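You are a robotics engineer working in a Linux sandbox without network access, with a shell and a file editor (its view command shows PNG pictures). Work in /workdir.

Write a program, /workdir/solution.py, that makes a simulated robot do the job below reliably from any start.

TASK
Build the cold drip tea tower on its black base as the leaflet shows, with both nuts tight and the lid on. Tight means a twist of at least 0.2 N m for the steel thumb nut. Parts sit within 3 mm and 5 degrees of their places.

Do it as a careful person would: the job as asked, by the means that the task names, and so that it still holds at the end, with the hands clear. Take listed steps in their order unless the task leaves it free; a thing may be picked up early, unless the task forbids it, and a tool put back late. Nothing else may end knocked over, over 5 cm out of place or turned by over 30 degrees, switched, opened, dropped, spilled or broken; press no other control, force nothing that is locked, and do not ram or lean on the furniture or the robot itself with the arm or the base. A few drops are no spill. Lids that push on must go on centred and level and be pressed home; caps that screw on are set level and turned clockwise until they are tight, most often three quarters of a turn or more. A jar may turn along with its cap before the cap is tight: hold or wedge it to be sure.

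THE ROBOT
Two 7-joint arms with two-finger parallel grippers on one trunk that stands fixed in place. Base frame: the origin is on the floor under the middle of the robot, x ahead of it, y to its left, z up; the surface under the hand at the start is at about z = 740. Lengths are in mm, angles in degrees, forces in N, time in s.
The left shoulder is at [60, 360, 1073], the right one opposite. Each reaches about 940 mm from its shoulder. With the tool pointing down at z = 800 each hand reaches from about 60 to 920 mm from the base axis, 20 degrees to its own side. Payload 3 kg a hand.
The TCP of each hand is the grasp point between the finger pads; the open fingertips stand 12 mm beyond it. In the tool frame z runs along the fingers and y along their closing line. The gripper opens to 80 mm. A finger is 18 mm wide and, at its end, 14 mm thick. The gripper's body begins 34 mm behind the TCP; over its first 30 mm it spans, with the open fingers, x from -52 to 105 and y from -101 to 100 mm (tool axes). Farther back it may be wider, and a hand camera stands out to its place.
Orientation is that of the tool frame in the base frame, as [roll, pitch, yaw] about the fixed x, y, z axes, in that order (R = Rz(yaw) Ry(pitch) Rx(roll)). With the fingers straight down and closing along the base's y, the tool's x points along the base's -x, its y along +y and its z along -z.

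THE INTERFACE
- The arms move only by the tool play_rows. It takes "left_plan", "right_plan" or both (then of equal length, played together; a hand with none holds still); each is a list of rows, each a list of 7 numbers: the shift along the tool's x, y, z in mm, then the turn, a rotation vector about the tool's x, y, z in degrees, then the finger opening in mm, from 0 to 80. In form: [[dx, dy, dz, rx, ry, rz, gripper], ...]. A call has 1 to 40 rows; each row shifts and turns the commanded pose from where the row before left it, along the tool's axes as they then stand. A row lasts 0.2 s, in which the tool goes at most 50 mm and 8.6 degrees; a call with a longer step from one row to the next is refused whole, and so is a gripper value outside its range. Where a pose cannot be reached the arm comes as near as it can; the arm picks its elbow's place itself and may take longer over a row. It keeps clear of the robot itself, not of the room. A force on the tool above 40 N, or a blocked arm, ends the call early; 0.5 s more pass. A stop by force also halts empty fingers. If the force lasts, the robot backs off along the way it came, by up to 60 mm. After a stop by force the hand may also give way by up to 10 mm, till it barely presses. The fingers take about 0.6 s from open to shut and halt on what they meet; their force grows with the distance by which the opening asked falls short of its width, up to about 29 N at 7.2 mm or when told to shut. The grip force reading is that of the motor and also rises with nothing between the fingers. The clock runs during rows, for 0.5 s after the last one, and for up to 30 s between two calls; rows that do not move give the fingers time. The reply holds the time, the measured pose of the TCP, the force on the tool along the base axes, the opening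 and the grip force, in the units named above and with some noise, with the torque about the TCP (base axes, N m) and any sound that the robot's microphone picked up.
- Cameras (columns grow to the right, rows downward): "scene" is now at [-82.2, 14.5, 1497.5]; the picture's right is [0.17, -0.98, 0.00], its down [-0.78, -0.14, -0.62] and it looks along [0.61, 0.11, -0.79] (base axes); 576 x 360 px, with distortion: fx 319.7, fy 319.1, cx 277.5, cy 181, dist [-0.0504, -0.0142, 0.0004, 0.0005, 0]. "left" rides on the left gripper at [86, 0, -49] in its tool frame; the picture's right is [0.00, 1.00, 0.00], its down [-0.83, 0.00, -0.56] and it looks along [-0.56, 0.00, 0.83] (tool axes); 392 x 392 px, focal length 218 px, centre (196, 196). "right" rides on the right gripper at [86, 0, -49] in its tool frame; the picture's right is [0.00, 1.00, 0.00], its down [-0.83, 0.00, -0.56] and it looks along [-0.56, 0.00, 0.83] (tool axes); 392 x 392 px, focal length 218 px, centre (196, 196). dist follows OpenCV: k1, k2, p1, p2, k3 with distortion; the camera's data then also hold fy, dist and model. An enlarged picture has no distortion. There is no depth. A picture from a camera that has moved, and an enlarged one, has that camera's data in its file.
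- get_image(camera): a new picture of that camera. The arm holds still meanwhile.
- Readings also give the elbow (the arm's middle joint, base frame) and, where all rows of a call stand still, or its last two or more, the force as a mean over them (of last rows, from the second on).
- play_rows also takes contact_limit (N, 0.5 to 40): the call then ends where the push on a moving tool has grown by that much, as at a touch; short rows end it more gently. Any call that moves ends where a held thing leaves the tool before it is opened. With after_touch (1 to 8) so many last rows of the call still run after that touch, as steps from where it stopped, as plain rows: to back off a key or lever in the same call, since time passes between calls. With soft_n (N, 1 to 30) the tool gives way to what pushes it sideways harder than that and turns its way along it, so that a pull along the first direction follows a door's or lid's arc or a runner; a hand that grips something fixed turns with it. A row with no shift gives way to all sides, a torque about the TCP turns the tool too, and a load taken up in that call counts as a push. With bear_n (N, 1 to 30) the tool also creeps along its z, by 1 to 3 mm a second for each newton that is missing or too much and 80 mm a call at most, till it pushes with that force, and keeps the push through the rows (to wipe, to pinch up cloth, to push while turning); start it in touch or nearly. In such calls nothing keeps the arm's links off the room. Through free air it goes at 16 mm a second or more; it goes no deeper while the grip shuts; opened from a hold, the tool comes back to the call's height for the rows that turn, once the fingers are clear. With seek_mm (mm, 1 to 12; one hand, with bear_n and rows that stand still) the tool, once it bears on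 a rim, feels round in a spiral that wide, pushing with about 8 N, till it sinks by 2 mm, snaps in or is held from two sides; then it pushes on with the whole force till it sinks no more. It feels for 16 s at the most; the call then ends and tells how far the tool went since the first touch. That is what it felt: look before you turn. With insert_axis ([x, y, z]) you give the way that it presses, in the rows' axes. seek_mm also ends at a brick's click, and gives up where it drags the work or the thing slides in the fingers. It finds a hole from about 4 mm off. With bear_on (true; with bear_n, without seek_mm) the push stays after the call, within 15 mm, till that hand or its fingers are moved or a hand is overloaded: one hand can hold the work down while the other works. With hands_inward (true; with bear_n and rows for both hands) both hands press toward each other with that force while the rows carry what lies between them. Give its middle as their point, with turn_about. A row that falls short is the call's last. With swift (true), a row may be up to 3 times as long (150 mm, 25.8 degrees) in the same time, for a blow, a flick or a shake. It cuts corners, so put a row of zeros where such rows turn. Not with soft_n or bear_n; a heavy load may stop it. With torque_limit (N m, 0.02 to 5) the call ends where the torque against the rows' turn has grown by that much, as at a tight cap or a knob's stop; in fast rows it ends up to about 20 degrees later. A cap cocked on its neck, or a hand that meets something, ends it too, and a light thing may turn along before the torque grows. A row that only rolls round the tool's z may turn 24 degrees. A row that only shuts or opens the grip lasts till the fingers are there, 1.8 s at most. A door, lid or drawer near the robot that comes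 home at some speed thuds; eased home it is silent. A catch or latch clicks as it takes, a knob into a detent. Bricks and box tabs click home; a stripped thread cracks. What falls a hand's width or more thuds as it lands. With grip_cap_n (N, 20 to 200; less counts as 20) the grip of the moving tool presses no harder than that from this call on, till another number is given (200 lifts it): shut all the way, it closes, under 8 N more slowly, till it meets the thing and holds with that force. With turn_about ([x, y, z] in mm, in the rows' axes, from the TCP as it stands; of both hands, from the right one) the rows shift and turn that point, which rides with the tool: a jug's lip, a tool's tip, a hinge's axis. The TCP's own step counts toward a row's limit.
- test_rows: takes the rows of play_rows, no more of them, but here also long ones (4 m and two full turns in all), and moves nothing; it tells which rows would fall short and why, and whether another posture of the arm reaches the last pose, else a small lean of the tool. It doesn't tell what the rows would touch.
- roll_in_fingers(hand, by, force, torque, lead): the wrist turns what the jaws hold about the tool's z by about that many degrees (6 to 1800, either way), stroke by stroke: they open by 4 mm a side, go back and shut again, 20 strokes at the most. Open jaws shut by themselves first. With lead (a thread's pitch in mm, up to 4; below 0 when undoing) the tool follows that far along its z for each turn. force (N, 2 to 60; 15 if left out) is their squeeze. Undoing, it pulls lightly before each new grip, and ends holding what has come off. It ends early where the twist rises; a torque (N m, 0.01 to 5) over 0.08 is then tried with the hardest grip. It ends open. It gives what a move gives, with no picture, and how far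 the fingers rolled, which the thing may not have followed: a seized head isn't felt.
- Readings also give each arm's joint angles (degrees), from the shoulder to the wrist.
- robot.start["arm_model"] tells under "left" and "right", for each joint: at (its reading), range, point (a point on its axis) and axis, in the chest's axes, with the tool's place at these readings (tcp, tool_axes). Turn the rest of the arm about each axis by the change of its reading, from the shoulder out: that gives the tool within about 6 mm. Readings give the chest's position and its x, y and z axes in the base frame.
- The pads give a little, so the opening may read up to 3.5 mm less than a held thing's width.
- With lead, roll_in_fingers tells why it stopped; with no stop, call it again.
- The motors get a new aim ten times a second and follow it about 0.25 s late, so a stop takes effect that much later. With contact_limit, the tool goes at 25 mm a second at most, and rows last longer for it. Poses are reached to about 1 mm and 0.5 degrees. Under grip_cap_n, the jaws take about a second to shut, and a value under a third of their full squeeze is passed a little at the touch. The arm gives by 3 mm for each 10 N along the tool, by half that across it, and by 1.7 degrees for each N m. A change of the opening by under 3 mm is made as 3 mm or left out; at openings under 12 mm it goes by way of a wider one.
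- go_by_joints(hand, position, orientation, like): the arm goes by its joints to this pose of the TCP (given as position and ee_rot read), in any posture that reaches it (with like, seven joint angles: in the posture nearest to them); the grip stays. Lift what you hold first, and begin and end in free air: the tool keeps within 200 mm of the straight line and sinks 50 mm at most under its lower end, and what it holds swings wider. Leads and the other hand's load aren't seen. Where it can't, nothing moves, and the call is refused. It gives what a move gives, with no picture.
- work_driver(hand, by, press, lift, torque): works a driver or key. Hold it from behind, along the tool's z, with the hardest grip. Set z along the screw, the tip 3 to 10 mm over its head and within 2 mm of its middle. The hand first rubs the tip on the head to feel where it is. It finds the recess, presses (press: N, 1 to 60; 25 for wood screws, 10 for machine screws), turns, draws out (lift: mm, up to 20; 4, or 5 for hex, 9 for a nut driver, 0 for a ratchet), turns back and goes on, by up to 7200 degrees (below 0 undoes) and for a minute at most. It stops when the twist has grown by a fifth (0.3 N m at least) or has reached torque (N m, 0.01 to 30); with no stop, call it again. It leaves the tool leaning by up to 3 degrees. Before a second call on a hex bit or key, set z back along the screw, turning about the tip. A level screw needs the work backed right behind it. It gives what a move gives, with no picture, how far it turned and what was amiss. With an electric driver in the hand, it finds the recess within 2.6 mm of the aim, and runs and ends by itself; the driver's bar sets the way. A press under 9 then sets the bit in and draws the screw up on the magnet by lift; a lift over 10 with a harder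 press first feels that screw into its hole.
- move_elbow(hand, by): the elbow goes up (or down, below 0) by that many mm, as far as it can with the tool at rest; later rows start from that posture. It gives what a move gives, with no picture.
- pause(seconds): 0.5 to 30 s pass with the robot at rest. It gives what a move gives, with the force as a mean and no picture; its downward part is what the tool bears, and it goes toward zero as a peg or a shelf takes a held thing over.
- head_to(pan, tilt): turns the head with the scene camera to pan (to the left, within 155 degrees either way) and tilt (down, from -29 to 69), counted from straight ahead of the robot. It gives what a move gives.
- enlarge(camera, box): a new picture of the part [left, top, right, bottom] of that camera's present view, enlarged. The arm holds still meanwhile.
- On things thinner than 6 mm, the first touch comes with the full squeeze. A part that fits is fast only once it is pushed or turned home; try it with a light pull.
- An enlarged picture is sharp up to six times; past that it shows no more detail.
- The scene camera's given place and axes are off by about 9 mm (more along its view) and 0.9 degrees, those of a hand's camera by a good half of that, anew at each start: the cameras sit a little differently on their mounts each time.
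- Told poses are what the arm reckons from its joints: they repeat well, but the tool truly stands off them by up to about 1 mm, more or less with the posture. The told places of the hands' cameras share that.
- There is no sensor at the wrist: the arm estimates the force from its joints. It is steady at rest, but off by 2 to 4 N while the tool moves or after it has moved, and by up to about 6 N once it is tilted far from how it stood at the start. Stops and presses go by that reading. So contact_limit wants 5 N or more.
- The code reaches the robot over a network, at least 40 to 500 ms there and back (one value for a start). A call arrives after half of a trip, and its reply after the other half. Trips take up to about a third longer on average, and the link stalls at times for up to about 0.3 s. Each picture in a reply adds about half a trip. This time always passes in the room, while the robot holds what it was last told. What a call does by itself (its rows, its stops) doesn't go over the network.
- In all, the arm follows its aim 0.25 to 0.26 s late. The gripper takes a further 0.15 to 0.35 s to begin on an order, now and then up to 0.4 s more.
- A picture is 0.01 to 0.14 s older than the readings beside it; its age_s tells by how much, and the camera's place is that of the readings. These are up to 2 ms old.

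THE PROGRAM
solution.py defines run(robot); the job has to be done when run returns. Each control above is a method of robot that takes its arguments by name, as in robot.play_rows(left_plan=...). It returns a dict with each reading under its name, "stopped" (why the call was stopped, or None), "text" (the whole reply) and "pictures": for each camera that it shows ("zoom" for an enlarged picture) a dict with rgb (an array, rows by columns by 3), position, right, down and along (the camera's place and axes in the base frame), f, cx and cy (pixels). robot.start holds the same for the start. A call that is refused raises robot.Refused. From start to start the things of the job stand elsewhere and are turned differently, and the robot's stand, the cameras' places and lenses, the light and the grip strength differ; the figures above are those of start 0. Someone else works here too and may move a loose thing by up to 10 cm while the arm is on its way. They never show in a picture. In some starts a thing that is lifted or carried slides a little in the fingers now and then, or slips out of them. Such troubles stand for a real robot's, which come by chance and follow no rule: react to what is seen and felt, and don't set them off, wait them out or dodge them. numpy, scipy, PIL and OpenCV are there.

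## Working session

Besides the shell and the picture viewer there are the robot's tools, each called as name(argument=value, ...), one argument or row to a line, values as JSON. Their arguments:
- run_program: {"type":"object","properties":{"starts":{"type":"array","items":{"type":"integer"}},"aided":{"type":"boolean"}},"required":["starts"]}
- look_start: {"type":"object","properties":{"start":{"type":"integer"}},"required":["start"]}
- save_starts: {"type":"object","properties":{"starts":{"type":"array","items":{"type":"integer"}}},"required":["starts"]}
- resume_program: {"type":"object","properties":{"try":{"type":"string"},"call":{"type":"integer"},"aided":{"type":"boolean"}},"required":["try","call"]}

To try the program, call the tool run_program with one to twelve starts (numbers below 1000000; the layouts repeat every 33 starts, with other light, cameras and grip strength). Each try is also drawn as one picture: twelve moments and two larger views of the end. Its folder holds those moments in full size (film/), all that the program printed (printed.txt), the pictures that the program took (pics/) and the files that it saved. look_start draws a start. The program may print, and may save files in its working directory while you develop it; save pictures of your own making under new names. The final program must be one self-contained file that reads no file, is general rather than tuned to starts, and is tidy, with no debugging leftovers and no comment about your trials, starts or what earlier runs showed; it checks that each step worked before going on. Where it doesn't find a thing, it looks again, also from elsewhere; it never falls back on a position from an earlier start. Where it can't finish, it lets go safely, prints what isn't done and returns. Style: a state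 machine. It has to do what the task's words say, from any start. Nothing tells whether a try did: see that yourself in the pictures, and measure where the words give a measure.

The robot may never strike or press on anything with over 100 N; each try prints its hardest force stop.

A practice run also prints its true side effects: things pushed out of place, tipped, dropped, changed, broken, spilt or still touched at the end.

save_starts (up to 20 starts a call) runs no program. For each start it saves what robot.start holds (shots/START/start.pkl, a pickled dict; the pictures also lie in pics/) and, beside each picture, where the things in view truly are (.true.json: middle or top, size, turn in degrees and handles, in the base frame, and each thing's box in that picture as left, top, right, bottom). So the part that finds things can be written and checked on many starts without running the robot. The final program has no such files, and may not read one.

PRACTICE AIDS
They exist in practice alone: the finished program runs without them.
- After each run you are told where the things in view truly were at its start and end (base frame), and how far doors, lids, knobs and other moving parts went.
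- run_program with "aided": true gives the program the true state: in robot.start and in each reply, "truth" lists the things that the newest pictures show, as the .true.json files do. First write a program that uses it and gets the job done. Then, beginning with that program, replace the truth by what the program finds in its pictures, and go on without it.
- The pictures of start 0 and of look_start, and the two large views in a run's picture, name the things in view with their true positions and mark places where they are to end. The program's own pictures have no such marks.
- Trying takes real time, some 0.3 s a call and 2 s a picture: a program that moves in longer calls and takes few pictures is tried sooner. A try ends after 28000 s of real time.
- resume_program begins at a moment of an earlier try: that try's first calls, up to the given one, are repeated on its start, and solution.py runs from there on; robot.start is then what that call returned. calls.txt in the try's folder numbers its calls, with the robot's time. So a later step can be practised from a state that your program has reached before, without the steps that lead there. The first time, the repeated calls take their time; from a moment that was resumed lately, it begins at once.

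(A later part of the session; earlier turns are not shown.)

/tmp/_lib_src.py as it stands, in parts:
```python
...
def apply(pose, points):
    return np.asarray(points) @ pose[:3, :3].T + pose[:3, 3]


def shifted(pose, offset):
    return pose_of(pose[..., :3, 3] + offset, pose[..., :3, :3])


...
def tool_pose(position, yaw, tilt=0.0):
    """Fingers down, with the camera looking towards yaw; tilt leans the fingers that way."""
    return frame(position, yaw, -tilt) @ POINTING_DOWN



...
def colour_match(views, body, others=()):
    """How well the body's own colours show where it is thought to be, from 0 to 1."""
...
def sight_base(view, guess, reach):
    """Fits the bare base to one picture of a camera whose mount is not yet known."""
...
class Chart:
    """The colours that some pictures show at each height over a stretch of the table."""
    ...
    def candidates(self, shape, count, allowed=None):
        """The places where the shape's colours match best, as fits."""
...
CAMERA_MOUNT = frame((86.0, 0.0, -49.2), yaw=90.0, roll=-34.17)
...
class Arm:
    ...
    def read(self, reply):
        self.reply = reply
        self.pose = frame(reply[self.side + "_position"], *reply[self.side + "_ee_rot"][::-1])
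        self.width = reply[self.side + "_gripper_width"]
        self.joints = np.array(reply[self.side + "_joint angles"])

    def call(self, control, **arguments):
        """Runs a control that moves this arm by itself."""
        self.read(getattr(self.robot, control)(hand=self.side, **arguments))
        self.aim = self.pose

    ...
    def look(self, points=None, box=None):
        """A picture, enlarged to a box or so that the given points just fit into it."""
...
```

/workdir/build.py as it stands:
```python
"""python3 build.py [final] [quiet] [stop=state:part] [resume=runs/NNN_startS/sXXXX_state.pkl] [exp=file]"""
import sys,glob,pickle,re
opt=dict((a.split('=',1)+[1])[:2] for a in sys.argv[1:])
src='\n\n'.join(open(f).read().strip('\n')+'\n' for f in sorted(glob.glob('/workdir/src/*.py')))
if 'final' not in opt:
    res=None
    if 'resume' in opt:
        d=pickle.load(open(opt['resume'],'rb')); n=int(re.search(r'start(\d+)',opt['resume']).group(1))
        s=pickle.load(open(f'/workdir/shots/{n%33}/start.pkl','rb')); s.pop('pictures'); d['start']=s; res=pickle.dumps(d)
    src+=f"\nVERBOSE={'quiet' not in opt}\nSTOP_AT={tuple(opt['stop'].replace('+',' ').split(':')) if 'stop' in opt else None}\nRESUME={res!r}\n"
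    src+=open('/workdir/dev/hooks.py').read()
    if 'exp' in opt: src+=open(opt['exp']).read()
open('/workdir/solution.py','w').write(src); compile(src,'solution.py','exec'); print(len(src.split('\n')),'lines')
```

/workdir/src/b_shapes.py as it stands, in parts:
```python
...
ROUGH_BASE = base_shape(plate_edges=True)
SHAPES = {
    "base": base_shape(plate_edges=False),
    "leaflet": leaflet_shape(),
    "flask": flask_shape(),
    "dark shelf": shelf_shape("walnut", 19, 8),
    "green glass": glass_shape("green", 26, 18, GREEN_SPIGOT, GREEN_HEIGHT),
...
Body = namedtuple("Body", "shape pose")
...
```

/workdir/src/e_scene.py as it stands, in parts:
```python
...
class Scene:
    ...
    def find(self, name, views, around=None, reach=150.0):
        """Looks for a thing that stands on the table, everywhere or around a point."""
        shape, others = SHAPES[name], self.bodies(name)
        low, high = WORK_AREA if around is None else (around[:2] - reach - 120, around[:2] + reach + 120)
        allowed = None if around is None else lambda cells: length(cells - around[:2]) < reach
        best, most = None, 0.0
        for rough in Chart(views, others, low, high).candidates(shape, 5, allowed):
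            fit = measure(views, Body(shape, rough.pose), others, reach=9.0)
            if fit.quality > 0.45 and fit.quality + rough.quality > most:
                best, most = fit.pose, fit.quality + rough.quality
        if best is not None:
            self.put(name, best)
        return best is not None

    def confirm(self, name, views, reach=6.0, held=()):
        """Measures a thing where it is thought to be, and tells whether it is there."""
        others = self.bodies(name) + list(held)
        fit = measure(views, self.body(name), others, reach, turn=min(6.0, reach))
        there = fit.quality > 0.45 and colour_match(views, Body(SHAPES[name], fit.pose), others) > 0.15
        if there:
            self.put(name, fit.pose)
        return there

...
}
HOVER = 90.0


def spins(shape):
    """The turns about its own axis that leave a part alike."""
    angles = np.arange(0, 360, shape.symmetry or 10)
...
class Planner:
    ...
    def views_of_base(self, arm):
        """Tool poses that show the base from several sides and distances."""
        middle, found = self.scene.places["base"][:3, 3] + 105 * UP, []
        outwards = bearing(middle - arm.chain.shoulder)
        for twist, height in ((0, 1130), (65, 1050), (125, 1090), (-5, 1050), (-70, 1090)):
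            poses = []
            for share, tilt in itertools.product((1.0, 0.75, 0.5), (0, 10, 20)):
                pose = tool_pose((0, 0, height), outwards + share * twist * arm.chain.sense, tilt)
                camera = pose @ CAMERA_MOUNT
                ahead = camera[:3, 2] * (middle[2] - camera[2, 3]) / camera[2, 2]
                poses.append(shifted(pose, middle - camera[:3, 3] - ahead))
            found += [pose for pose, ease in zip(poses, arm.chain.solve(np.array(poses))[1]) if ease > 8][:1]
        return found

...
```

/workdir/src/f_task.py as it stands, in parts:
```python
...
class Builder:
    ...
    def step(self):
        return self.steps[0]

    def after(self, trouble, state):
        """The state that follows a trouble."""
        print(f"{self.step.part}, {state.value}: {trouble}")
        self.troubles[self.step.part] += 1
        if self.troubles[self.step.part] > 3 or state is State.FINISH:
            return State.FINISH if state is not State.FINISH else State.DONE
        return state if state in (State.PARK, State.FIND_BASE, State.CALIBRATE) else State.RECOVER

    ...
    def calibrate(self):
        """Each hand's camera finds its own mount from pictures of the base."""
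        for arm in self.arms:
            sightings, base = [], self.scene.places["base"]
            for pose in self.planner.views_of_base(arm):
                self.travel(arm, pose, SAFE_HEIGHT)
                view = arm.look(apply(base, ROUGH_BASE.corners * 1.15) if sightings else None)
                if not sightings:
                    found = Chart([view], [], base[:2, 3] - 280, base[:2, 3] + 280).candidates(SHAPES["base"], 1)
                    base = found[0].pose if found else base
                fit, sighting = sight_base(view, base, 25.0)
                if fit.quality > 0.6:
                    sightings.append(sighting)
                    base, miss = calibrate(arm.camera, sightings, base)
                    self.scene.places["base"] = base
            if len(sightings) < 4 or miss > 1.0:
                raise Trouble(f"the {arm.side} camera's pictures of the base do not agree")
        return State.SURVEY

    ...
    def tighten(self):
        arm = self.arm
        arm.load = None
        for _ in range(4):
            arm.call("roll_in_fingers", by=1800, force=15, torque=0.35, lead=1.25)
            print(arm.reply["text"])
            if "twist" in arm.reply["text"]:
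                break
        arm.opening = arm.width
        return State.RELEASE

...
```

View /workdir/v/a.png

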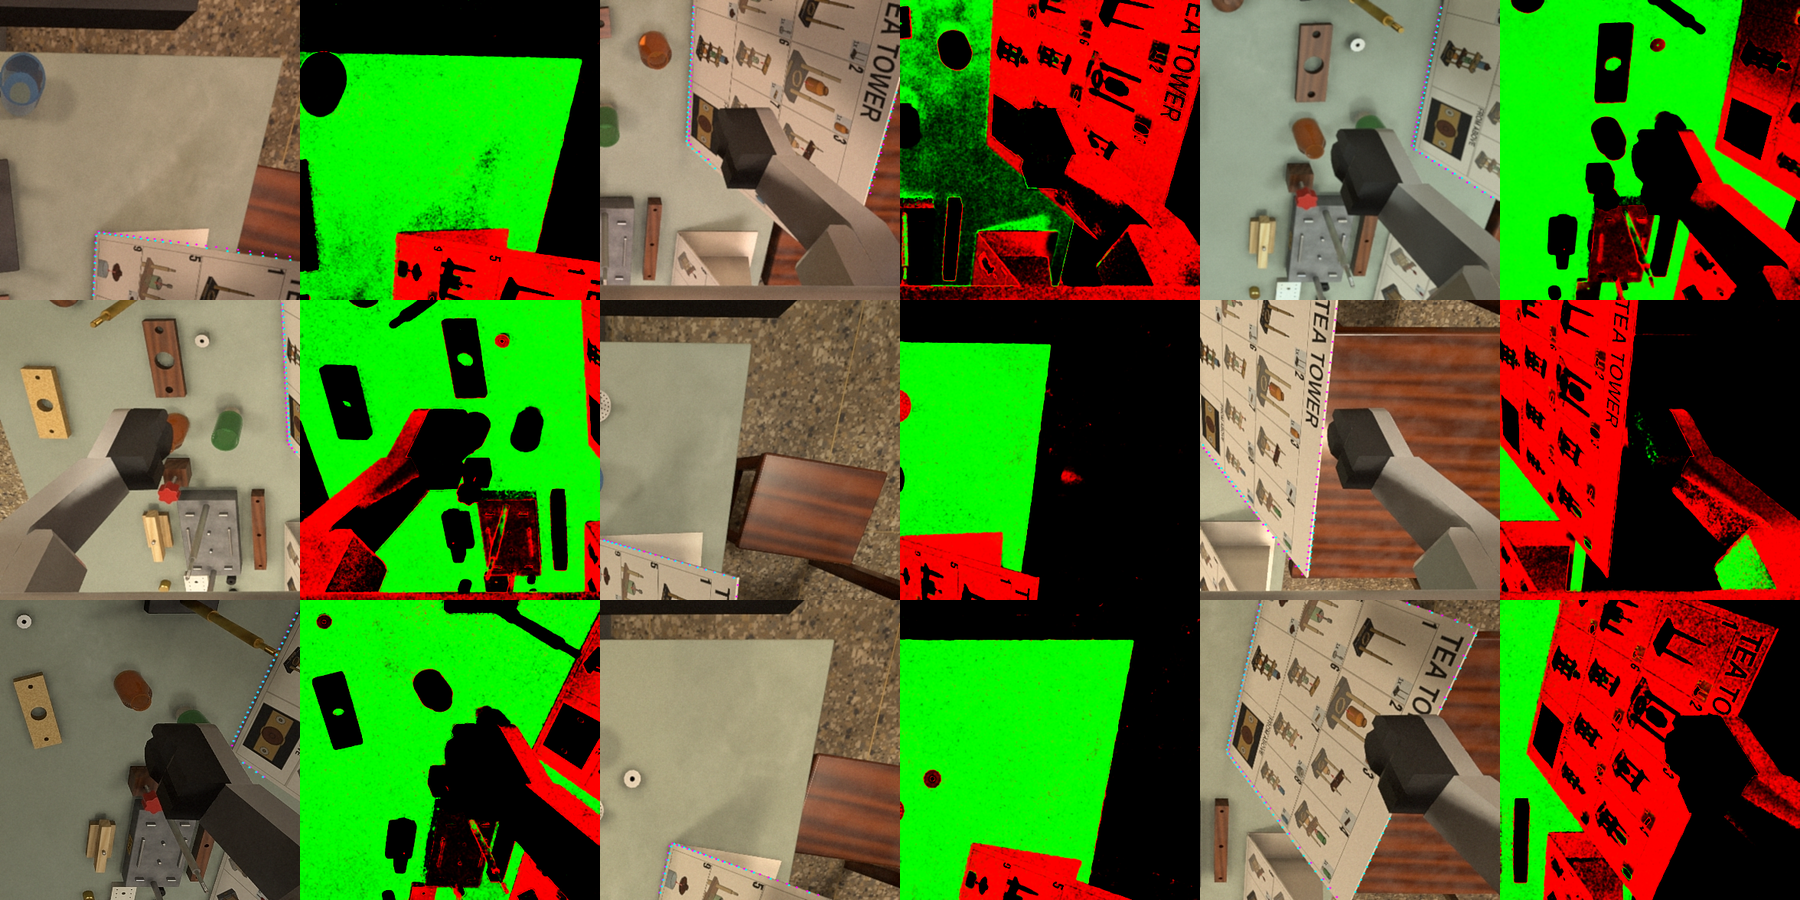

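```bash
cd /workdir && python3 - <<'EOF'
p='src/e_scene.py'; s=open(p).read()
old=s[s.index("        for twist, height in ((0, 1130)"):s.index("            found += [pose for pose, ease")]
new='''        for twist, height, aside, down in BASE_VIEWS:
            poses = []
            for share, tilt in itertools.product((1.0, 0.75, 0.5), (0, 10, 20)):
                pose = tool_pose((0, 0, height), outwards + share * twist * arm.chain.sense, tilt)
                camera = pose @ CAMERA_MOUNT
                ray = camera[:3, :3] @ [aside * arm.chain.sense, down, 1]
                poses.append(shifted(pose, middle - camera[:3, 3] - ray * (middle[2] - camera[2, 3]) / ray[2]))
'''
s=s.replace(old,new)
s=s.replace('''HOVER = 90.0
''','''HOVER = 90.0
# The wrist's twist, the hand's height, and the direction in which the camera then sees the base.
BASE_VIEWS = ((0, 1130, 0, 0), (-70, 1070, 0.5, -0.3), (-30, 1070, -0.5, -0.3), (30, 1050, 0, -0.45),
              (90, 1070, 0.5, -0.3), (125, 1070, -0.5, -0.3))
''')
s=s.replace('''        there = fit.quality > 0.45 and colour_match(views, Body(SHAPES[name], fit.pose), others) > 0.15
''','''        there = fit.quality + 0.2 * colour_match(views, Body(SHAPES[name], fit.pose), others) > 0.55
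''')
s=s.replace('''            if fit.quality > 0.45 and fit.quality + rough.quality > most:''','''            if fit.quality + 0.2 * rough.quality > 0.5 and fit.quality + rough.quality > most:''')
open(p,'w').write(s)
p='src/f_task.py'; s=open(p).read()
old=s[s.index("                view = arm.look(apply(base, ROUGH_BASE"):s.index("                if fit.quality > 0.6:")]
new='''                if not sightings:
                    chart = Chart([arm.look()], [], base[:2, 3] - 280, base[:2, 3] + 280)
                    base = next((fit.pose for fit in chart.candidates(SHAPES["base"], 1)), base)
                fit, sighting = sight_base(arm.look(apply(base, ROUGH_BASE.corners * 1.15)), base, 25.0)
'''
s=s.replace(old,new)
s=s.replace('''            print(arm.reply["text"])
            if "twist" in arm.reply["text"]:''','''            if arm.reply["stopped"]:''')
s=s.replace("        for _ in range(4):\n            arm.call(","        for _ in range(5):\n            arm.call(")
s=s.replace("self.troubles[self.step.part] > 3","self.troubles[self.step.part] > 2")
open(p,'w').write(s)
EOF
python3 build.py
```

```text
1785 lines
```

run_program(
  starts=[0,1,2,4,5,6,7,8,9,10,11,12],
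  aided=true,
)

```text
start 0: the program ran to its end; ended at 573 s after 236 calls; force stops 0; side effects: none; picture: runs/011_start0/film.png
truly, at the start (base frame, mm): tea tower base middle [459.0, 181.0, 852.0], turned 8.0 degrees; amber tea flask middle [665.0, 319.0, 773.0], turned 128.0 degrees; green leaf glass middle [815.0, 232.0, 778.0], turned 8.0 degrees; blue water glass middle [275.0, 245.0, 786.0], turned -36.0 degrees; dark lower shelf middle [627.0, 156.0, 747.0], turned 96.0 degrees; pale upper shelf middle [800.0, -11.0, 747.0], turned -167.0 degrees; leaf sieve middle [295.0, 127.0, 769.0], turned -129.0 degrees; wooden tower lid middle [513.0, -10.0, 756.0], turned 109.0 degrees; steel thumb nut middle [717.0, 172.0, 748.0], turned -129.0 degrees; steel thumb nut middle [432.0, 52.0, 748.0], turned 73.0 degrees; tea tower leaflet middle [681.0, 489.0, 873.0], turned 3.0 degrees
truly, at the end (base frame, mm): tea tower base middle [459.0, 181.0, 852.0], turned 8.0 degrees; amber tea flask middle [459.0, 181.0, 797.0], turned -44.0 degrees; green leaf glass middle [461.0, 182.0, 874.0], turned 74.0 degrees; blue water glass middle [275.0, 245.0, 786.0], turned -36.0 degrees; dark lower shelf middle [460.0, 182.0, 851.0], turned 8.0 degrees; pale upper shelf middle [459.0, 181.0, 943.0], turned -172.0 degrees; leaf sieve middle [462.0, 182.0, 892.0], turned 38.0 degrees; wooden tower lid middle [513.0, -10.0, 756.0], turned 109.0 degrees; steel thumb nut middle [718.0, 173.0, 748.0], turned -123.0 degrees; steel thumb nut middle [432.0, 52.0, 748.0], turned 73.0 degrees
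 0.09] w 47.7 j3 -6.2  
[ 529.6 c223]     rows2 r [711.9, 169.6, 758.2] [179.8, -48.3, 36.3] F [-0.2, 1.9, 0.4] M [0.04, -0.04, 0.03] w 47.7 j3 -6.4  
[ 531.0 c224]     rows1 r [711.8, 169.5, 757.6] [179.8, -48.3, 36.3] F [0.1, 1.5, 1.2] M [0.01, 0.06, 0.08] w 23.5 j3 -6.4  
[ 533.2 c225]     rows7 r [712.0, 168.8, 847.3] [179.8, -48.2, 36.3] F [2.0, 1.3, -0.7] M [0.01, 0.18, 0.07] w 23.5 j3 0.5  
[ 533.2 c225] STATE set_down first nut cpu 35 pics 68
[ 533.2 c226]   held first nut q 0.98 foot [-9.05 -0.02 15.39] moved [-0.71 -0.65 -0.47] turn [ 0.31 -4.37 -0.26] | truth-est [-0.02  0.51 -0.37] yaw -123.0 tilt 0
first nut, set_down: the right arm has no free way
[ 533.2 c226] STATE recover first nut cpu 39 pics 69
[ 543.2 c227]     rows25 r [712.2, 169.6, 1006.6] [179.8, -48.3, 36.3] F [0.5, 2.3, -0.5] M [-0.02, -0.01, 0.04] w 23.5 j3 20.0  
[ 543.2 c227] STATE set_down first nut cpu 39 pics 69
[ 543.2 c228]   held first nut q 1.00 foot [-9.25 -0.04 15.52] moved [-0.2  -0.02  0.13] turn [ 0.33 -0.07 -0.26] | truth-est [ 0.61 -0.21 -0.03] yaw -123.0 tilt 0
first nut, set_down: the right arm has no free way
[ 543.2 c228] STATE recover first nut cpu 43 pics 70
[ 549.5 c229]     rows5 r [712.1, 169.5, 1026.2] [179.8, -48.3, 36.3] F [-1.8, 0.9, 0.8] M [-0.03, -0.02, -0.06] w 23.5 j3 22.1  
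[ 549.5 c229] STATE set_down first nut cpu 43 pics 70
[ 549.5 c230]   held first nut q 0.99 foot [-9.31 -0.01 15.55] moved [-0.06  0.03  0.03] turn [ 0.35 -0.06 -0.35] | truth-est [-0.12  0.01  0.34] yaw -123.0 tilt 0
first nut, set_down: the right arm has no free way
[ 549.5 c230] STATE finish first nut cpu 47 pics 71
[ 555.4 c231]     rows1 l [329.5, 520.7, 1149.2] [-179.9, 0.2, 179.8] F [-3.0, 1.5, 0.9] M [-0.17, -0.24, 0.19] w 37.8 j3 5.7  
[ 556.6 c232]     rows2 l [329.5, 520.7, 1149.2] [-179.9, 0.2, 179.8] F [-3.3, 1.6, 0.8] M [-0.19, -0.27, 0.19] w 37.8 j3 5.7  
[ 558.0 c233]     rows1 r [712.1, 169.5, 1026.1] [179.8, -48.3, 36.3] F [-1.7, 0.9, 1.0] M [-0.02, -0.03, -0.05] w 31.5 j3 22.1  ['heard: thud']
[ 560.1 c234]     rows6 r [712.2, 169.5, 1105.3] [179.8, -48.2, 36.3] F [-0.1, 2.2, 0.1] M [-0.11, -0.13, -0.06] w 31.5 j3 29.7  
[ 568.9 c235]     rows40 r [439.7, -501.1, 1150.0] [179.9, -7.0, -148.6] F [0.4, 0.4, 0.9] M [0.02, 0.07, -0.12] w 31.5 j3 -5.7  
[ 572.5 c236]     rows14 r [331.0, -519.9, 1150.3] [179.9, -0.1, -179.8] F [0.9, 1.1, 0.1] M [-0.01, 0.07, -0.01] w 31.5 j3 -7.3  
Not done: first nut, second nut, blue glass, lid
[ 572.5 c236] END cpu 47 pics 71

start 1: the program ran to its end; ended at 1318 s after 445 calls; force stops 1, the hardest at 40 N; side effects: none; picture: runs/011_start1/film.png
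truly, at the start (base frame, mm): tea tower base middle [550.0, 49.0, 852.0], turned -3.0 degrees; amber tea flask middle [794.0, 163.0, 773.0], turned -74.0 degrees; green leaf glass middle [926.0, 177.0, 778.0], turned -168.0 degrees; blue water glass middle [393.0, 46.0, 786.0], turned -19.0 degrees; dark lower shelf middle [693.0, 81.0, 747.0], turned 89.0 degrees; pale upper shelf middle [798.0, 1.0, 747.0], turned 102.0 degrees; leaf sieve middle [401.0, -183.0, 769.0], turned -70.0 degrees; wooden tower lid middle [461.0, 170.0, 756.0], turned 129.0 degrees; steel thumb nut middle [585.0, 180.0, 748.0], turned 160.0 degrees; steel thumb nut middle [721.0, -62.0, 748.0], turned -105.0 degrees; tea tower leaflet middle [756.0, 346.0, 873.0], turned 5.0 degrees
truly, at the end (base frame, mm): tea tower base middle [549.0, 49.0, 852.0], turned -2.0 degrees; green leaf glass middle [551.0, 50.0, 874.0], turned -160.0 degrees; blue water glass middle [550.0, 49.0, 974.0], turned 159.0 degrees; dark lower shelf middle [550.0, 50.0, 851.0], turned 177.0 degrees; pale upper shelf middle [549.0, 49.0, 943.0], turned 178.0 degrees; wooden tower lid middle [550.0, 49.0, 1028.0], turned 146.0 degrees; steel thumb nut middle [485.0, 52.0, 958.0], turned 68.0 degrees
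33]     rows2 r [550.5, 48.7, 1054.6] [179.3, -0.2, -11.9] F [-0.8, -0.3, -0.1] M [-0.15, -0.32, -0.19] w 16.4 j3 16.8  ['stops so far: 1, the hardest at 40 N']
[1293.4 c434]     rows2 r [549.4, 48.9, 1053.7] [179.4, -0.2, -11.9] F [-0.9, -0.5, -0.8] M [-0.11, -0.04, 0.14] w 16.4 j3 16.8  ['stops so far: 1, the hardest at 40 N']
[1294.5 c435]     rows2 r [549.4, 48.8, 1053.5] [179.3, -0.2, -12.4] F [-0.4, -0.7, -0.3] M [0.03, -0.04, -0.06] w 16.4 j3 16.8  ['stops so far: 1, the hardest at 40 N']
[1298.9 c436]     rows19 r [549.3, 49.0, 1042.3] [179.6, -0.2, -12.4] F [-1.5, -1.4, 2.3] M [0.18, -0.4, -0.12] w 16.4 j3 16.8  ['stops so far: 1, the hardest at 40 N']
[1298.9 c436]   sink True foot 84.4 entry 92.0 seat 85.0 off [ 0.39 -0.52] F [-1.5, -1.4, 2.3]
[1298.9 c436] STATE release lid cpu 71 pics 140
[1301.2 c437]     rows8 r [549.5, 48.8, 1042.1] [179.9, -0.3, -12.4] F [-2.2, -1.4, 7.5] M [0.34, -0.36, -0.11] w 16.4 j3 16.8  ['stops so far: 1, the hardest at 40 N']
[1303.3 c438]     rows1 r [549.5, 48.8, 1042.1] [179.9, -0.3, -12.4] F [-0.4, 0.2, -1.0] M [0.07, -0.27, -0.13] w 24.5 j3 16.8  ['stops so far: 1, the hardest at 40 N']
[1305.2 c439]     rows6 r [550.4, 48.5, 1082.2] [179.6, -0.1, -12.3] F [-0.6, -0.5, -1.0] M [-0.11, -0.39, -0.21] w 24.5 j3 17.2  ['stops so far: 1, the hardest at 40 N']
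[1305.2 c439] STATE check lid cpu 71 pics 140
[1305.2 c440]   measure lid q 0.81 col 0.95 [ 550.39   48.49 1012.79] yaw 17.58 lean 0.07 moved [0.24 0.31 0.01] | truth-est [-0.39  0.52 -0.79] yaw 146.0 tilt 0
The lid is in place.
[1305.2 c440] STATE finish  cpu 71 pics 141
[1306.5 c441]     rows1 l [327.6, 519.5, 1151.5] [-179.9, -0.3, 179.8] F [-0.9, -0.5, 0.6] M [0.13, -0.26, -0.1] w 29.4 j3 13.7  ['stops so far: 1, the hardest at 40 N']
[1307.6 c442]     rows2 l [327.6, 519.5, 1151.5] [-179.9, -0.3, 179.8] F [-0.9, -0.6, 0.6] M [0.12, -0.26, -0.1] w 29.4 j3 13.7  ['stops so far: 1, the hardest at 40 N']
[1308.9 c443]     rows1 r [550.4, 48.5, 1082.1] [179.6, -0.1, -12.3] F [-0.7, -0.4, -0.9] M [-0.12, -0.38, -0.21] w 32.5 j3 17.2  ['stops so far: 1, the hardest at 40 N']
[1310.2 c444]     rows3 r [550.2, 48.6, 1105.2] [179.6, -0.1, -12.3] F [-0.6, -0.9, -0.5] M [0.1, -0.2, 0.06] w 32.5 j3 17.4  ['stops so far: 1, the hardest at 40 N']
[1318.1 c445]     rows36 r [329.6, -520.3, 1150.8] [-179.9, 0.3, -179.9] F [0.0, -0.1, -0.4] M [-0.1, -0.22, -0.27] w 32.5 j3 -6.3  ['stops so far: 1, the hardest at 40 N']
The tower is built.
[1318.1 c445] END cpu 71 pics 141

start 2: the program ran to its end; ended at 752 s after 309 calls; force stops 0; side effects: none; picture: runs/011_start2/film.png
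truly, at the start (base frame, mm): tea tower base middle [591.0, 14.0, 852.0], turned 93.0 degrees; amber tea flask middle [734.0, 10.0, 773.0], turned 170.0 degrees; green leaf glass middle [911.0, 116.0, 778.0], turned 148.0 degrees; blue water glass middle [419.0, 54.0, 786.0], turned 164.0 degrees; dark lower shelf middle [590.0, -198.0, 747.0], turned 167.0 degrees; pale upper shelf middle [788.0, -131.0, 747.0], turned -178.0 degrees; leaf sieve middle [374.0, 265.0, 769.0], turned 117.0 degrees; wooden tower lid middle [319.0, 84.0, 756.0], turned 0.0 degrees; steel thumb nut middle [455.0, 172.0, 748.0], turned -39.0 degrees; steel thumb nut middle [677.0, 153.0, 748.0], turned 88.0 degrees; tea tower leaflet middle [639.0, 354.0, 873.0], turned -1.0 degrees
truly, at the end (base frame, mm): tea tower base middle [591.0, 14.0, 852.0], turned 93.0 degrees; amber tea flask middle [591.0, 15.0, 797.0], turned -18.0 degrees; green leaf glass middle [593.0, 13.0, 874.0], turned 51.0 degrees; blue water glass middle [419.0, 54.0, 786.0], turned 164.0 degrees; dark lower shelf middle [592.0, 14.0, 851.0], turned -87.0 degrees; pale upper shelf middle [788.0, -131.0, 747.0], turned -178.0 degrees; leaf sieve middle [593.0, 13.0, 892.0], turned -21.0 degrees; wooden tower lid middle [319.0, 84.0, 756.0], turned 0.0 degrees; steel thumb nut middle [455.0, 172.0, 748.0], turned -39.0 degrees; steel thumb nut middle [677.0, 153.0, 748.0], turned 88.0 degrees
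] [179.9, -0.1, -180.0] F [-1.2, 0.2, -0.3] M [-0.05, -0.16, -0.02] w 80.0 j3 7.9  
[ 673.2 c276]     rows17 l [379.4, 330.1, 1120.7] [-180.0, -4.9, 119.9] F [-2.7, -0.7, 0.0] M [0.19, -0.22, 0.07] w 29.9 j3 44.2  
[ 673.2 c280]   find sieve False  
[ 673.2 c280]   leaflet [639.02 354.33 740.47] yaw -1.10 lean 0.01 | truth-est [-0.02 -0.36  0.03] yaw -1.0 tilt 0
[ 682.2 c281]     rows17 l [329.2, 519.8, 1150.8] [180.0, -0.2, -180.0] F [-1.6, -0.8, -0.7] M [0.06, -0.13, 0.05] w 29.9 j3 35.3  
[ 688.2 c282]     rows26 r [640.4, -299.8, 1120.7] [179.8, -4.9, -69.9] F [-0.3, 1.6, 1.8] M [-0.16, -0.09, 0.02] w 80.0 j3 20.5  
[ 696.1 c287]     rows26 r [330.9, -520.2, 1151.0] [179.9, -0.1, -179.8] F [-0.6, 0.0, 0.6] M [0.08, -0.14, 0.04] w 80.0 j3 7.2  
[ 702.1 c288]     rows26 l [639.8, 300.2, 1120.5] [-180.0, -4.9, 70.1] F [-0.1, 0.5, -0.5] M [-0.05, 0.13, 0.14] w 29.9 j3 100.4  
[ 702.1 c292]   find sieve False  
[ 702.1 c292]   leaflet [639.02 354.33 740.47] yaw -1.10 lean 0.01 | truth-est [-0.02 -0.36  0.03] yaw -1.0 tilt 0
[ 714.1 c293]     rows26 l [329.5, 519.6, 1151.0] [179.9, -0.1, 179.9] F [-1.2, -0.1, -1.5] M [-0.02, 0.0, -0.02] w 29.9 j3 34.9  
[ 720.1 c294]     rows26 r [418.9, -60.6, 1131.2] [-179.9, -9.9, 130.2] F [-1.7, 1.5, 1.6] M [-0.12, -0.29, 0.05] w 80.0 j3 58.0  
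[ 728.1 c299]     rows26 r [330.8, -520.3, 1151.4] [180.0, -0.2, -180.0] F [1.6, 0.1, 1.8] M [0.06, 0.15, 0.01] w 80.0 j3 7.3  
[ 734.1 c300]     rows26 l [419.5, 60.1, 1130.8] [-180.0, -9.8, -130.0] F [-2.8, 0.8, 1.0] M [0.05, -0.21, 0.11] w 29.9 j3 59.2  
[ 734.1 c304]   find sieve False  
[ 734.1 c304]   leaflet [639.02 354.33 740.47] yaw -1.10 lean 0.01 
sieve, survey: the sieve is not seen
[ 734.1 c304] STATE finish sieve cpu 71 pics 139
[ 742.2 c305]     rows1 l [419.6, 60.2, 1130.9] [-180.0, -9.8, -130.0] F [-2.9, 0.7, 1.1] M [0.04, -0.23, 0.12] w 37.9 j3 59.2  
[ 743.5 c306]     rows2 l [419.6, 60.2, 1130.9] [-180.0, -9.8, -130.0] F [-3.0, 0.8, 1.0] M [0.06, -0.24, 0.13] w 37.9 j3 59.2  
[ 749.5 c307]     rows26 l [329.4, 519.5, 1150.8] [179.8, -0.2, -179.8] F [-0.2, -0.6, -0.3] M [0.05, 0.12, 0.04] w 37.9 j3 34.9  
[ 750.5 c308]     rows1 r [330.8, -520.4, 1151.3] [180.0, -0.2, -180.0] F [-2.2, 0.1, -0.4] M [-0.03, -0.3, 0.06] w 80.0 j3 7.3  
[ 751.7 c309]     rows2 r [330.8, -520.4, 1151.3] [180.0, -0.3, -180.0] F [-2.1, 0.1, -0.2] M [-0.02, -0.28, 0.05] w 80.0 j3 7.3  
Not done: sieve, pale shelf, first nut, second nut, blue glass, lid
[ 751.7 c309] END cpu 71 pics 139

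start 4: the program ran to its end; ended at 1049 s after 332 calls; force stops 0; side effects: none; picture: runs/011_start4/film.png
truly, at the start (base frame, mm): tea tower base middle [458.0, 155.0, 852.0], turned -25.0 degrees; amber tea flask middle [743.0, -60.0, 773.0], turned 29.0 degrees; green leaf glass middle [877.0, 99.0, 778.0], turned -127.0 degrees; blue water glass middle [300.0, -6.0, 786.0], turned 171.0 degrees; dark lower shelf middle [629.0, 129.0, 747.0], turned 88.0 degrees; pale upper shelf middle [774.0, 214.0, 747.0], turned -171.0 degrees; leaf sieve middle [656.0, -33.0, 769.0], turned 118.0 degrees; wooden tower lid middle [411.0, -71.0, 756.0], turned 28.0 degrees; steel thumb nut middle [761.0, 28.0, 748.0], turned 15.0 degrees; steel thumb nut middle [286.0, 96.0, 748.0], turned -10.0 degrees; tea tower leaflet middle [578.0, 416.0, 873.0], turned -2.0 degrees
truly, at the end (base frame, mm): tea tower base middle [458.0, 155.0, 852.0], turned -25.0 degrees; amber tea flask middle [457.0, 155.0, 797.0], turned -37.0 degrees; green leaf glass middle [458.0, 155.0, 874.0], turned -166.0 degrees; blue water glass middle [459.0, 154.0, 974.0], turned -125.0 degrees; dark lower shelf middle [458.0, 156.0, 851.0], turned -25.0 degrees; pale upper shelf middle [458.0, 155.0, 943.0], turned -26.0 degrees; wooden tower lid middle [459.0, 154.0, 1028.0], turned -136.0 degrees; steel thumb nut middle [400.0, 183.0, 958.0], turned -50.0 degrees; steel thumb nut middle [516.0, 128.0, 958.0], turned 48.0 degrees; tea tower leaflet middle [578.0, 416.0, 873.0], turned -2.0 degrees
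-0.07, 0.2] w 17.0 j3 -14.5  
[1024.5 c320]   held lid q 0.73 foot [ 0.07  0.29 29.53] moved [-0.    0.08  0.02] turn [-0.06 -0.06 -0.  ] | truth-est [-0.04  0.06 -0.52] yaw -136.0 tilt 0
[1024.5 c320]   adjust blue glass [459.05 154.44 928.11] yaw 64.30 lean 0.03 moved [0.67 0.12 0.29]
[1025.7 c321]     rows2 l [458.8, 155.3, 1054.7] [179.8, 0.3, 14.2] F [-0.4, -0.1, -1.3] M [0.1, -0.12, 0.08] w 17.0 j3 -14.7  
[1026.7 c322]     rows2 l [458.9, 154.5, 1053.6] [-179.6, 0.1, 14.7] F [-1.0, 0.3, -1.6] M [0.19, -0.11, 0.22] w 17.0 j3 -14.4  
[1031.3 c323]     rows19 l [459.2, 154.2, 1042.4] [-179.7, 0.2, 14.7] F [0.3, 0.4, -1.1] M [0.1, 0.08, 0.02] w 17.0 j3 -14.5 stopped in row 19 (left hand): the force on the tool changed by as much as was asked; the commanded pose now lies on the row's line, as far along as the tool got ["stopped in row 19 (left hand): the force on the tool changed by as much as was asked; the commanded pose now lies on the row's line, as far along as the tool got"]
[1031.3 c323]   sink True foot 84.8 entry 92.0 seat 85.0 off [-0.25 -0.27] F [0.3, 0.4, -1.1]
[1031.3 c323] STATE release lid cpu 40 pics 98
[1033.5 c324]     rows8 l [459.4, 154.1, 1042.3] [-179.8, 0.1, 14.7] F [-1.1, 1.6, 5.5] M [0.11, 0.03, 0.05] w 17.0 j3 -14.5  
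[1035.0 c325]     rows1 l [459.3, 154.1, 1042.4] [-179.7, 0.2, 14.7] F [-0.1, 0.0, -1.3] M [0.23, 0.01, 0.11] w 24.0 j3 -14.5  
[1036.8 c326]     rows6 l [459.5, 154.5, 1084.4] [-179.7, 0.2, 14.7] F [0.4, -0.8, -1.6] M [0.08, -0.08, 0.06] w 24.0 j3 -13.8  
[1036.8 c326] STATE check lid cpu 40 pics 98
[1036.8 c327]   measure lid q 0.84 col 0.92 [ 459.18  154.09 1012.85] yaw -165.70 lean 0.02 moved [ 0.12 -0.31 -0.26] | truth-est [-0.18 -0.08 -0.85] yaw -136.0 tilt 0
The lid is in place.
[1036.8 c327] STATE finish  cpu 40 pics 99
[1038.0 c328]     rows1 l [459.4, 154.5, 1084.2] [-179.7, 0.2, 14.7] F [0.3, -0.9, -1.3] M [0.1, -0.09, 0.06] w 32.0 j3 -13.8  
[1039.2 c329]     rows3 l [458.8, 154.4, 1104.9] [-179.7, 0.2, 14.7] F [0.3, 0.6, -2.3] M [0.06, -0.14, 0.04] w 32.0 j3 -13.5  
[1047.0 c330]     rows36 l [331.2, 520.9, 1149.5] [-179.9, 0.0, 179.6] F [0.4, 0.6, -1.5] M [0.22, -0.02, -0.07] w 32.0 j3 -13.3  
[1047.8 c331]     rows1 r [330.1, -520.2, 1150.8] [179.8, 0.1, -179.8] F [-1.2, -2.2, 0.6] M [0.12, -0.31, 0.12] w 80.0 j3 24.8  
[1048.8 c332]     rows2 r [330.1, -520.2, 1150.8] [179.8, 0.1, -179.8] F [-1.2, -2.2, 0.6] M [0.12, -0.31, 0.12] w 80.0 j3 24.8  
The tower is built.
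[1048.8 c332] END cpu 40 pics 99

start 5: the program ran to its end; ended at 663 s after 281 calls; force stops 0; side effects: none; picture: runs/011_start5/film.png
truly, at the start (base frame, mm): tea tower base middle [526.0, 100.0, 852.0], turned 83.0 degrees; amber tea flask middle [917.0, -81.0, 773.0], turned 10.0 degrees; green leaf glass middle [832.0, 206.0, 778.0], turned 112.0 degrees; blue water glass middle [369.0, 104.0, 786.0], turned -3.0 degrees; dark lower shelf middle [669.0, 108.0, 747.0], turned -96.0 degrees; pale upper shelf middle [819.0, 67.0, 747.0], turned 113.0 degrees; leaf sieve middle [678.0, -105.0, 769.0], turned -65.0 degrees; wooden tower lid middle [576.0, -68.0, 756.0], turned 136.0 degrees; steel thumb nut middle [757.0, -71.0, 748.0], turned 50.0 degrees; steel thumb nut middle [497.0, -65.0, 748.0], turned -25.0 degrees; tea tower leaflet middle [658.0, 368.0, 873.0], turned -2.0 degrees
truly, at the end (base frame, mm): tea tower base middle [526.0, 100.0, 852.0], turned 83.0 degrees; amber tea flask middle [526.0, 100.0, 797.0], turned -48.0 degrees; green leaf glass middle [904.0, 184.0, 769.0], turned 87.0 degrees; blue water glass middle [369.0, 104.0, 786.0], turned -3.0 degrees; dark lower shelf middle [527.0, 99.0, 851.0], turned 83.0 degrees; pale upper shelf middle [819.0, 67.0, 747.0], turned 113.0 degrees; leaf sieve middle [675.0, -93.0, 769.0], turned -70.0 degrees; wooden tower lid middle [576.0, -68.0, 756.0], turned 136.0 degrees; steel thumb nut middle [757.0, -71.0, 748.0], turned 50.0 degrees; steel thumb nut middle [497.0, -65.0, 748.0], turned -25.0 degrees
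1] w 18.4 j3 -22.0  
[ 592.4 c248]     rows17 l [379.2, 330.1, 1121.5] [180.0, -5.1, 119.9] F [-2.0, 1.0, -3.7] M [-0.11, -0.3, -0.05] w 58.0 j3 31.8  
[ 592.4 c252]   find green glass False  
[ 592.4 c252]   leaflet [665.51 371.44 740.01] yaw -1.49 lean 0.01 | truth-est [-7.52 -3.45  0.49] yaw -2.0 tilt 0
[ 600.3 c253]     rows17 l [329.7, 520.4, 1151.5] [-179.8, 0.0, 179.9] F [-0.7, 0.4, -0.9] M [-0.04, -0.04, 0.04] w 58.0 j3 20.7  
[ 606.2 c254]     rows26 r [639.0, -300.4, 1119.9] [179.8, -5.0, -70.0] F [1.1, -1.4, 1.5] M [0.19, 0.03, 0.01] w 18.4 j3 -25.5  
[ 612.9 c259]     rows26 r [330.0, -521.1, 1150.7] [-179.8, -0.1, -180.0] F [0.2, -1.1, -0.4] M [0.16, -0.19, -0.01] w 18.4 j3 -22.3  
[ 618.8 c260]     rows26 l [639.5, 300.5, 1121.6] [-179.8, -5.0, 70.0] F [-0.4, -1.6, -1.6] M [0.31, -0.14, 0.03] w 58.0 j3 43.6  
[ 618.8 c264]   find green glass False  
[ 618.8 c264]   leaflet [665.51 371.44 740.01] yaw -1.49 lean 0.01 | truth-est [-7.52 -3.45  0.49] yaw -2.0 tilt 0
[ 629.4 c265]     rows26 l [330.0, 520.9, 1151.1] [-179.9, 0.0, 179.8] F [-0.4, 0.1, -0.8] M [0.05, 0.08, 0.01] w 58.0 j3 20.7  
[ 635.2 c266]     rows26 r [418.9, -60.9, 1130.1] [-179.7, -10.1, 130.2] F [-0.8, -1.3, -0.6] M [0.13, -0.19, -0.19] w 18.4 j3 19.0  
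[ 641.9 c271]     rows26 r [329.9, -520.8, 1150.2] [-180.0, -0.3, -179.8] F [0.3, -1.6, -0.3] M [0.23, -0.08, -0.09] w 18.4 j3 -22.2  
[ 647.8 c272]     rows26 l [419.3, 60.6, 1131.4] [179.9, -10.0, -130.0] F [0.1, 0.6, -2.1] M [0.01, 0.14, 0.08] w 58.0 j3 62.9  
[ 647.8 c276]   find green glass False  
[ 647.8 c276]   leaflet [665.51 371.44 740.01] yaw -1.49 lean 0.01 
green glass, survey: the green glass is not seen
[ 647.8 c276] STATE finish green glass cpu 72 pics 130
[ 654.3 c277]     rows1 l [419.3, 60.7, 1131.5] [179.9, -10.0, -129.9] F [0.2, 0.9, -2.2] M [-0.02, 0.15, 0.09] w 66.1 j3 62.9  
[ 655.3 c278]     rows2 l [419.3, 60.7, 1131.5] [179.9, -10.0, -129.9] F [0.1, 0.6, -2.3] M [0.02, 0.15, 0.08] w 66.1 j3 62.9  
[ 661.2 c279]     rows26 l [329.9, 519.9, 1151.1] [-179.7, -0.1, -179.8] F [0.9, -1.5, -0.6] M [0.2, 0.1, 0.08] w 66.1 j3 20.8  
[ 662.3 c280]     rows1 r [329.8, -520.8, 1150.2] [-180.0, -0.3, -179.8] F [0.1, -0.7, 0.5] M [-0.01, -0.02, -0.17] w 26.5 j3 -22.2  
[ 663.4 c281]     rows2 r [329.8, -520.8, 1150.2] [-180.0, -0.3, -179.8] F [0.0, -0.7, 0.5] M [-0.02, -0.04, -0.18] w 26.5 j3 -22.2  
Not done: green glass, sieve, pale shelf, first nut, second nut, blue glass, lid
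[ 663.4 c281] END cpu 72 pics 130

start 6: the program ran to its end; ended at 1270 s after 401 calls; force stops 0; side effects: none; picture: runs/011_start6/film.png
truly, at the start (base frame, mm): tea tower base middle [447.0, 106.0, 852.0], turned -166.0 degrees; amber tea flask middle [877.0, 0.0, 773.0], turned -9.0 degrees; green leaf glass middle [883.0, 90.0, 778.0], turned -5.0 degrees; blue water glass middle [282.0, -21.0, 786.0], turned 29.0 degrees; dark lower shelf middle [630.0, 89.0, 747.0], turned -79.0 degrees; pale upper shelf middle [726.0, 31.0, 747.0], turned 86.0 degrees; leaf sieve middle [447.0, -109.0, 769.0], turned 80.0 degrees; wooden tower lid middle [421.0, -23.0, 756.0], turned -179.0 degrees; steel thumb nut middle [622.0, -35.0, 748.0], turned -110.0 degrees; steel thumb nut middle [494.0, -19.0, 748.0], turned -77.0 degrees; tea tower leaflet middle [563.0, 323.0, 873.0], turned 6.0 degrees
truly, at the end (base frame, mm): tea tower base middle [447.0, 106.0, 852.0], turned -166.0 degrees; amber tea flask middle [446.0, 107.0, 797.0], turned -75.0 degrees; green leaf glass middle [448.0, 106.0, 874.0], turned -131.0 degrees; blue water glass middle [447.0, 107.0, 974.0], turned -17.0 degrees; dark lower shelf middle [448.0, 106.0, 851.0], turned 14.0 degrees; pale upper shelf middle [447.0, 106.0, 943.0], turned -166.0 degrees; leaf sieve middle [450.0, 106.0, 892.0], turned -126.0 degrees; wooden tower lid middle [447.0, 106.0, 1028.0], turned -146.0 degrees; steel thumb nut middle [509.0, 121.0, 958.0], turned 169.0 degrees; steel thumb nut middle [385.0, 91.0, 958.0], turned -72.0 degrees
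 60.1 stopped in row 19 (right hand): the force on the tool changed by as much as was asked; the commanded pose now lies on the row's line, as far along as the tool got ['hardest press of base, trunk or arm so far: 41 N', 'stops so far: 1', "stopped in row 19 (right hand): the force on the tool changed by as much as was asked; the commanded pose now lies on the row's line, as far along as the tool got"]
[1250.3 c392]   sink True foot 84.7 entry 92.0 seat 85.0 off [-0.   -0.66] F [-0.2, -0.4, 1.9]
[1250.3 c392] STATE release lid cpu 75 pics 122
[1252.5 c393]     rows8 r [447.1, 106.1, 1040.6] [180.0, -0.4, -176.3] F [-1.0, -2.1, 8.7] M [0.11, -0.17, 0.09] w 17.1 j3 60.0  ['hardest press of base, trunk or arm so far: 41 N', 'stops so far: 1']
[1254.6 c394]     rows1 r [447.1, 106.0, 1040.6] [-180.0, -0.6, -176.3] F [-0.3, -0.7, 1.6] M [0.13, -0.04, 0.09] w 24.1 j3 60.0  ['hardest press of base, trunk or arm so far: 41 N', 'stops so far: 1']
[1256.5 c395]     rows6 r [447.4, 106.3, 1082.6] [-180.0, -0.6, -176.3] F [0.0, -0.1, 0.0] M [-0.21, -0.06, -0.22] w 24.1 j3 61.3  ['hardest press of base, trunk or arm so far: 41 N', 'stops so far: 1']
[1256.5 c395] STATE check lid cpu 75 pics 122
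[1256.5 c396]   measure lid q 0.88 col 0.83 [ 446.9   106.01 1012.37] yaw 33.76 lean 0.01 moved [-0.48 -0.39 -0.49] | truth-est [ 0.1  -0.01 -0.37] yaw -146.0 tilt 0
The lid is in place.
[1256.5 c396] STATE finish  cpu 75 pics 123
[1258.0 c397]     rows1 l [329.3, 519.7, 1150.3] [-180.0, 0.1, -179.9] F [-2.0, 1.6, -1.1] M [-0.03, -0.33, 0.05] w 72.1 j3 137.9  ['hardest press of base, trunk or arm so far: 41 N', 'stops so far: 1']
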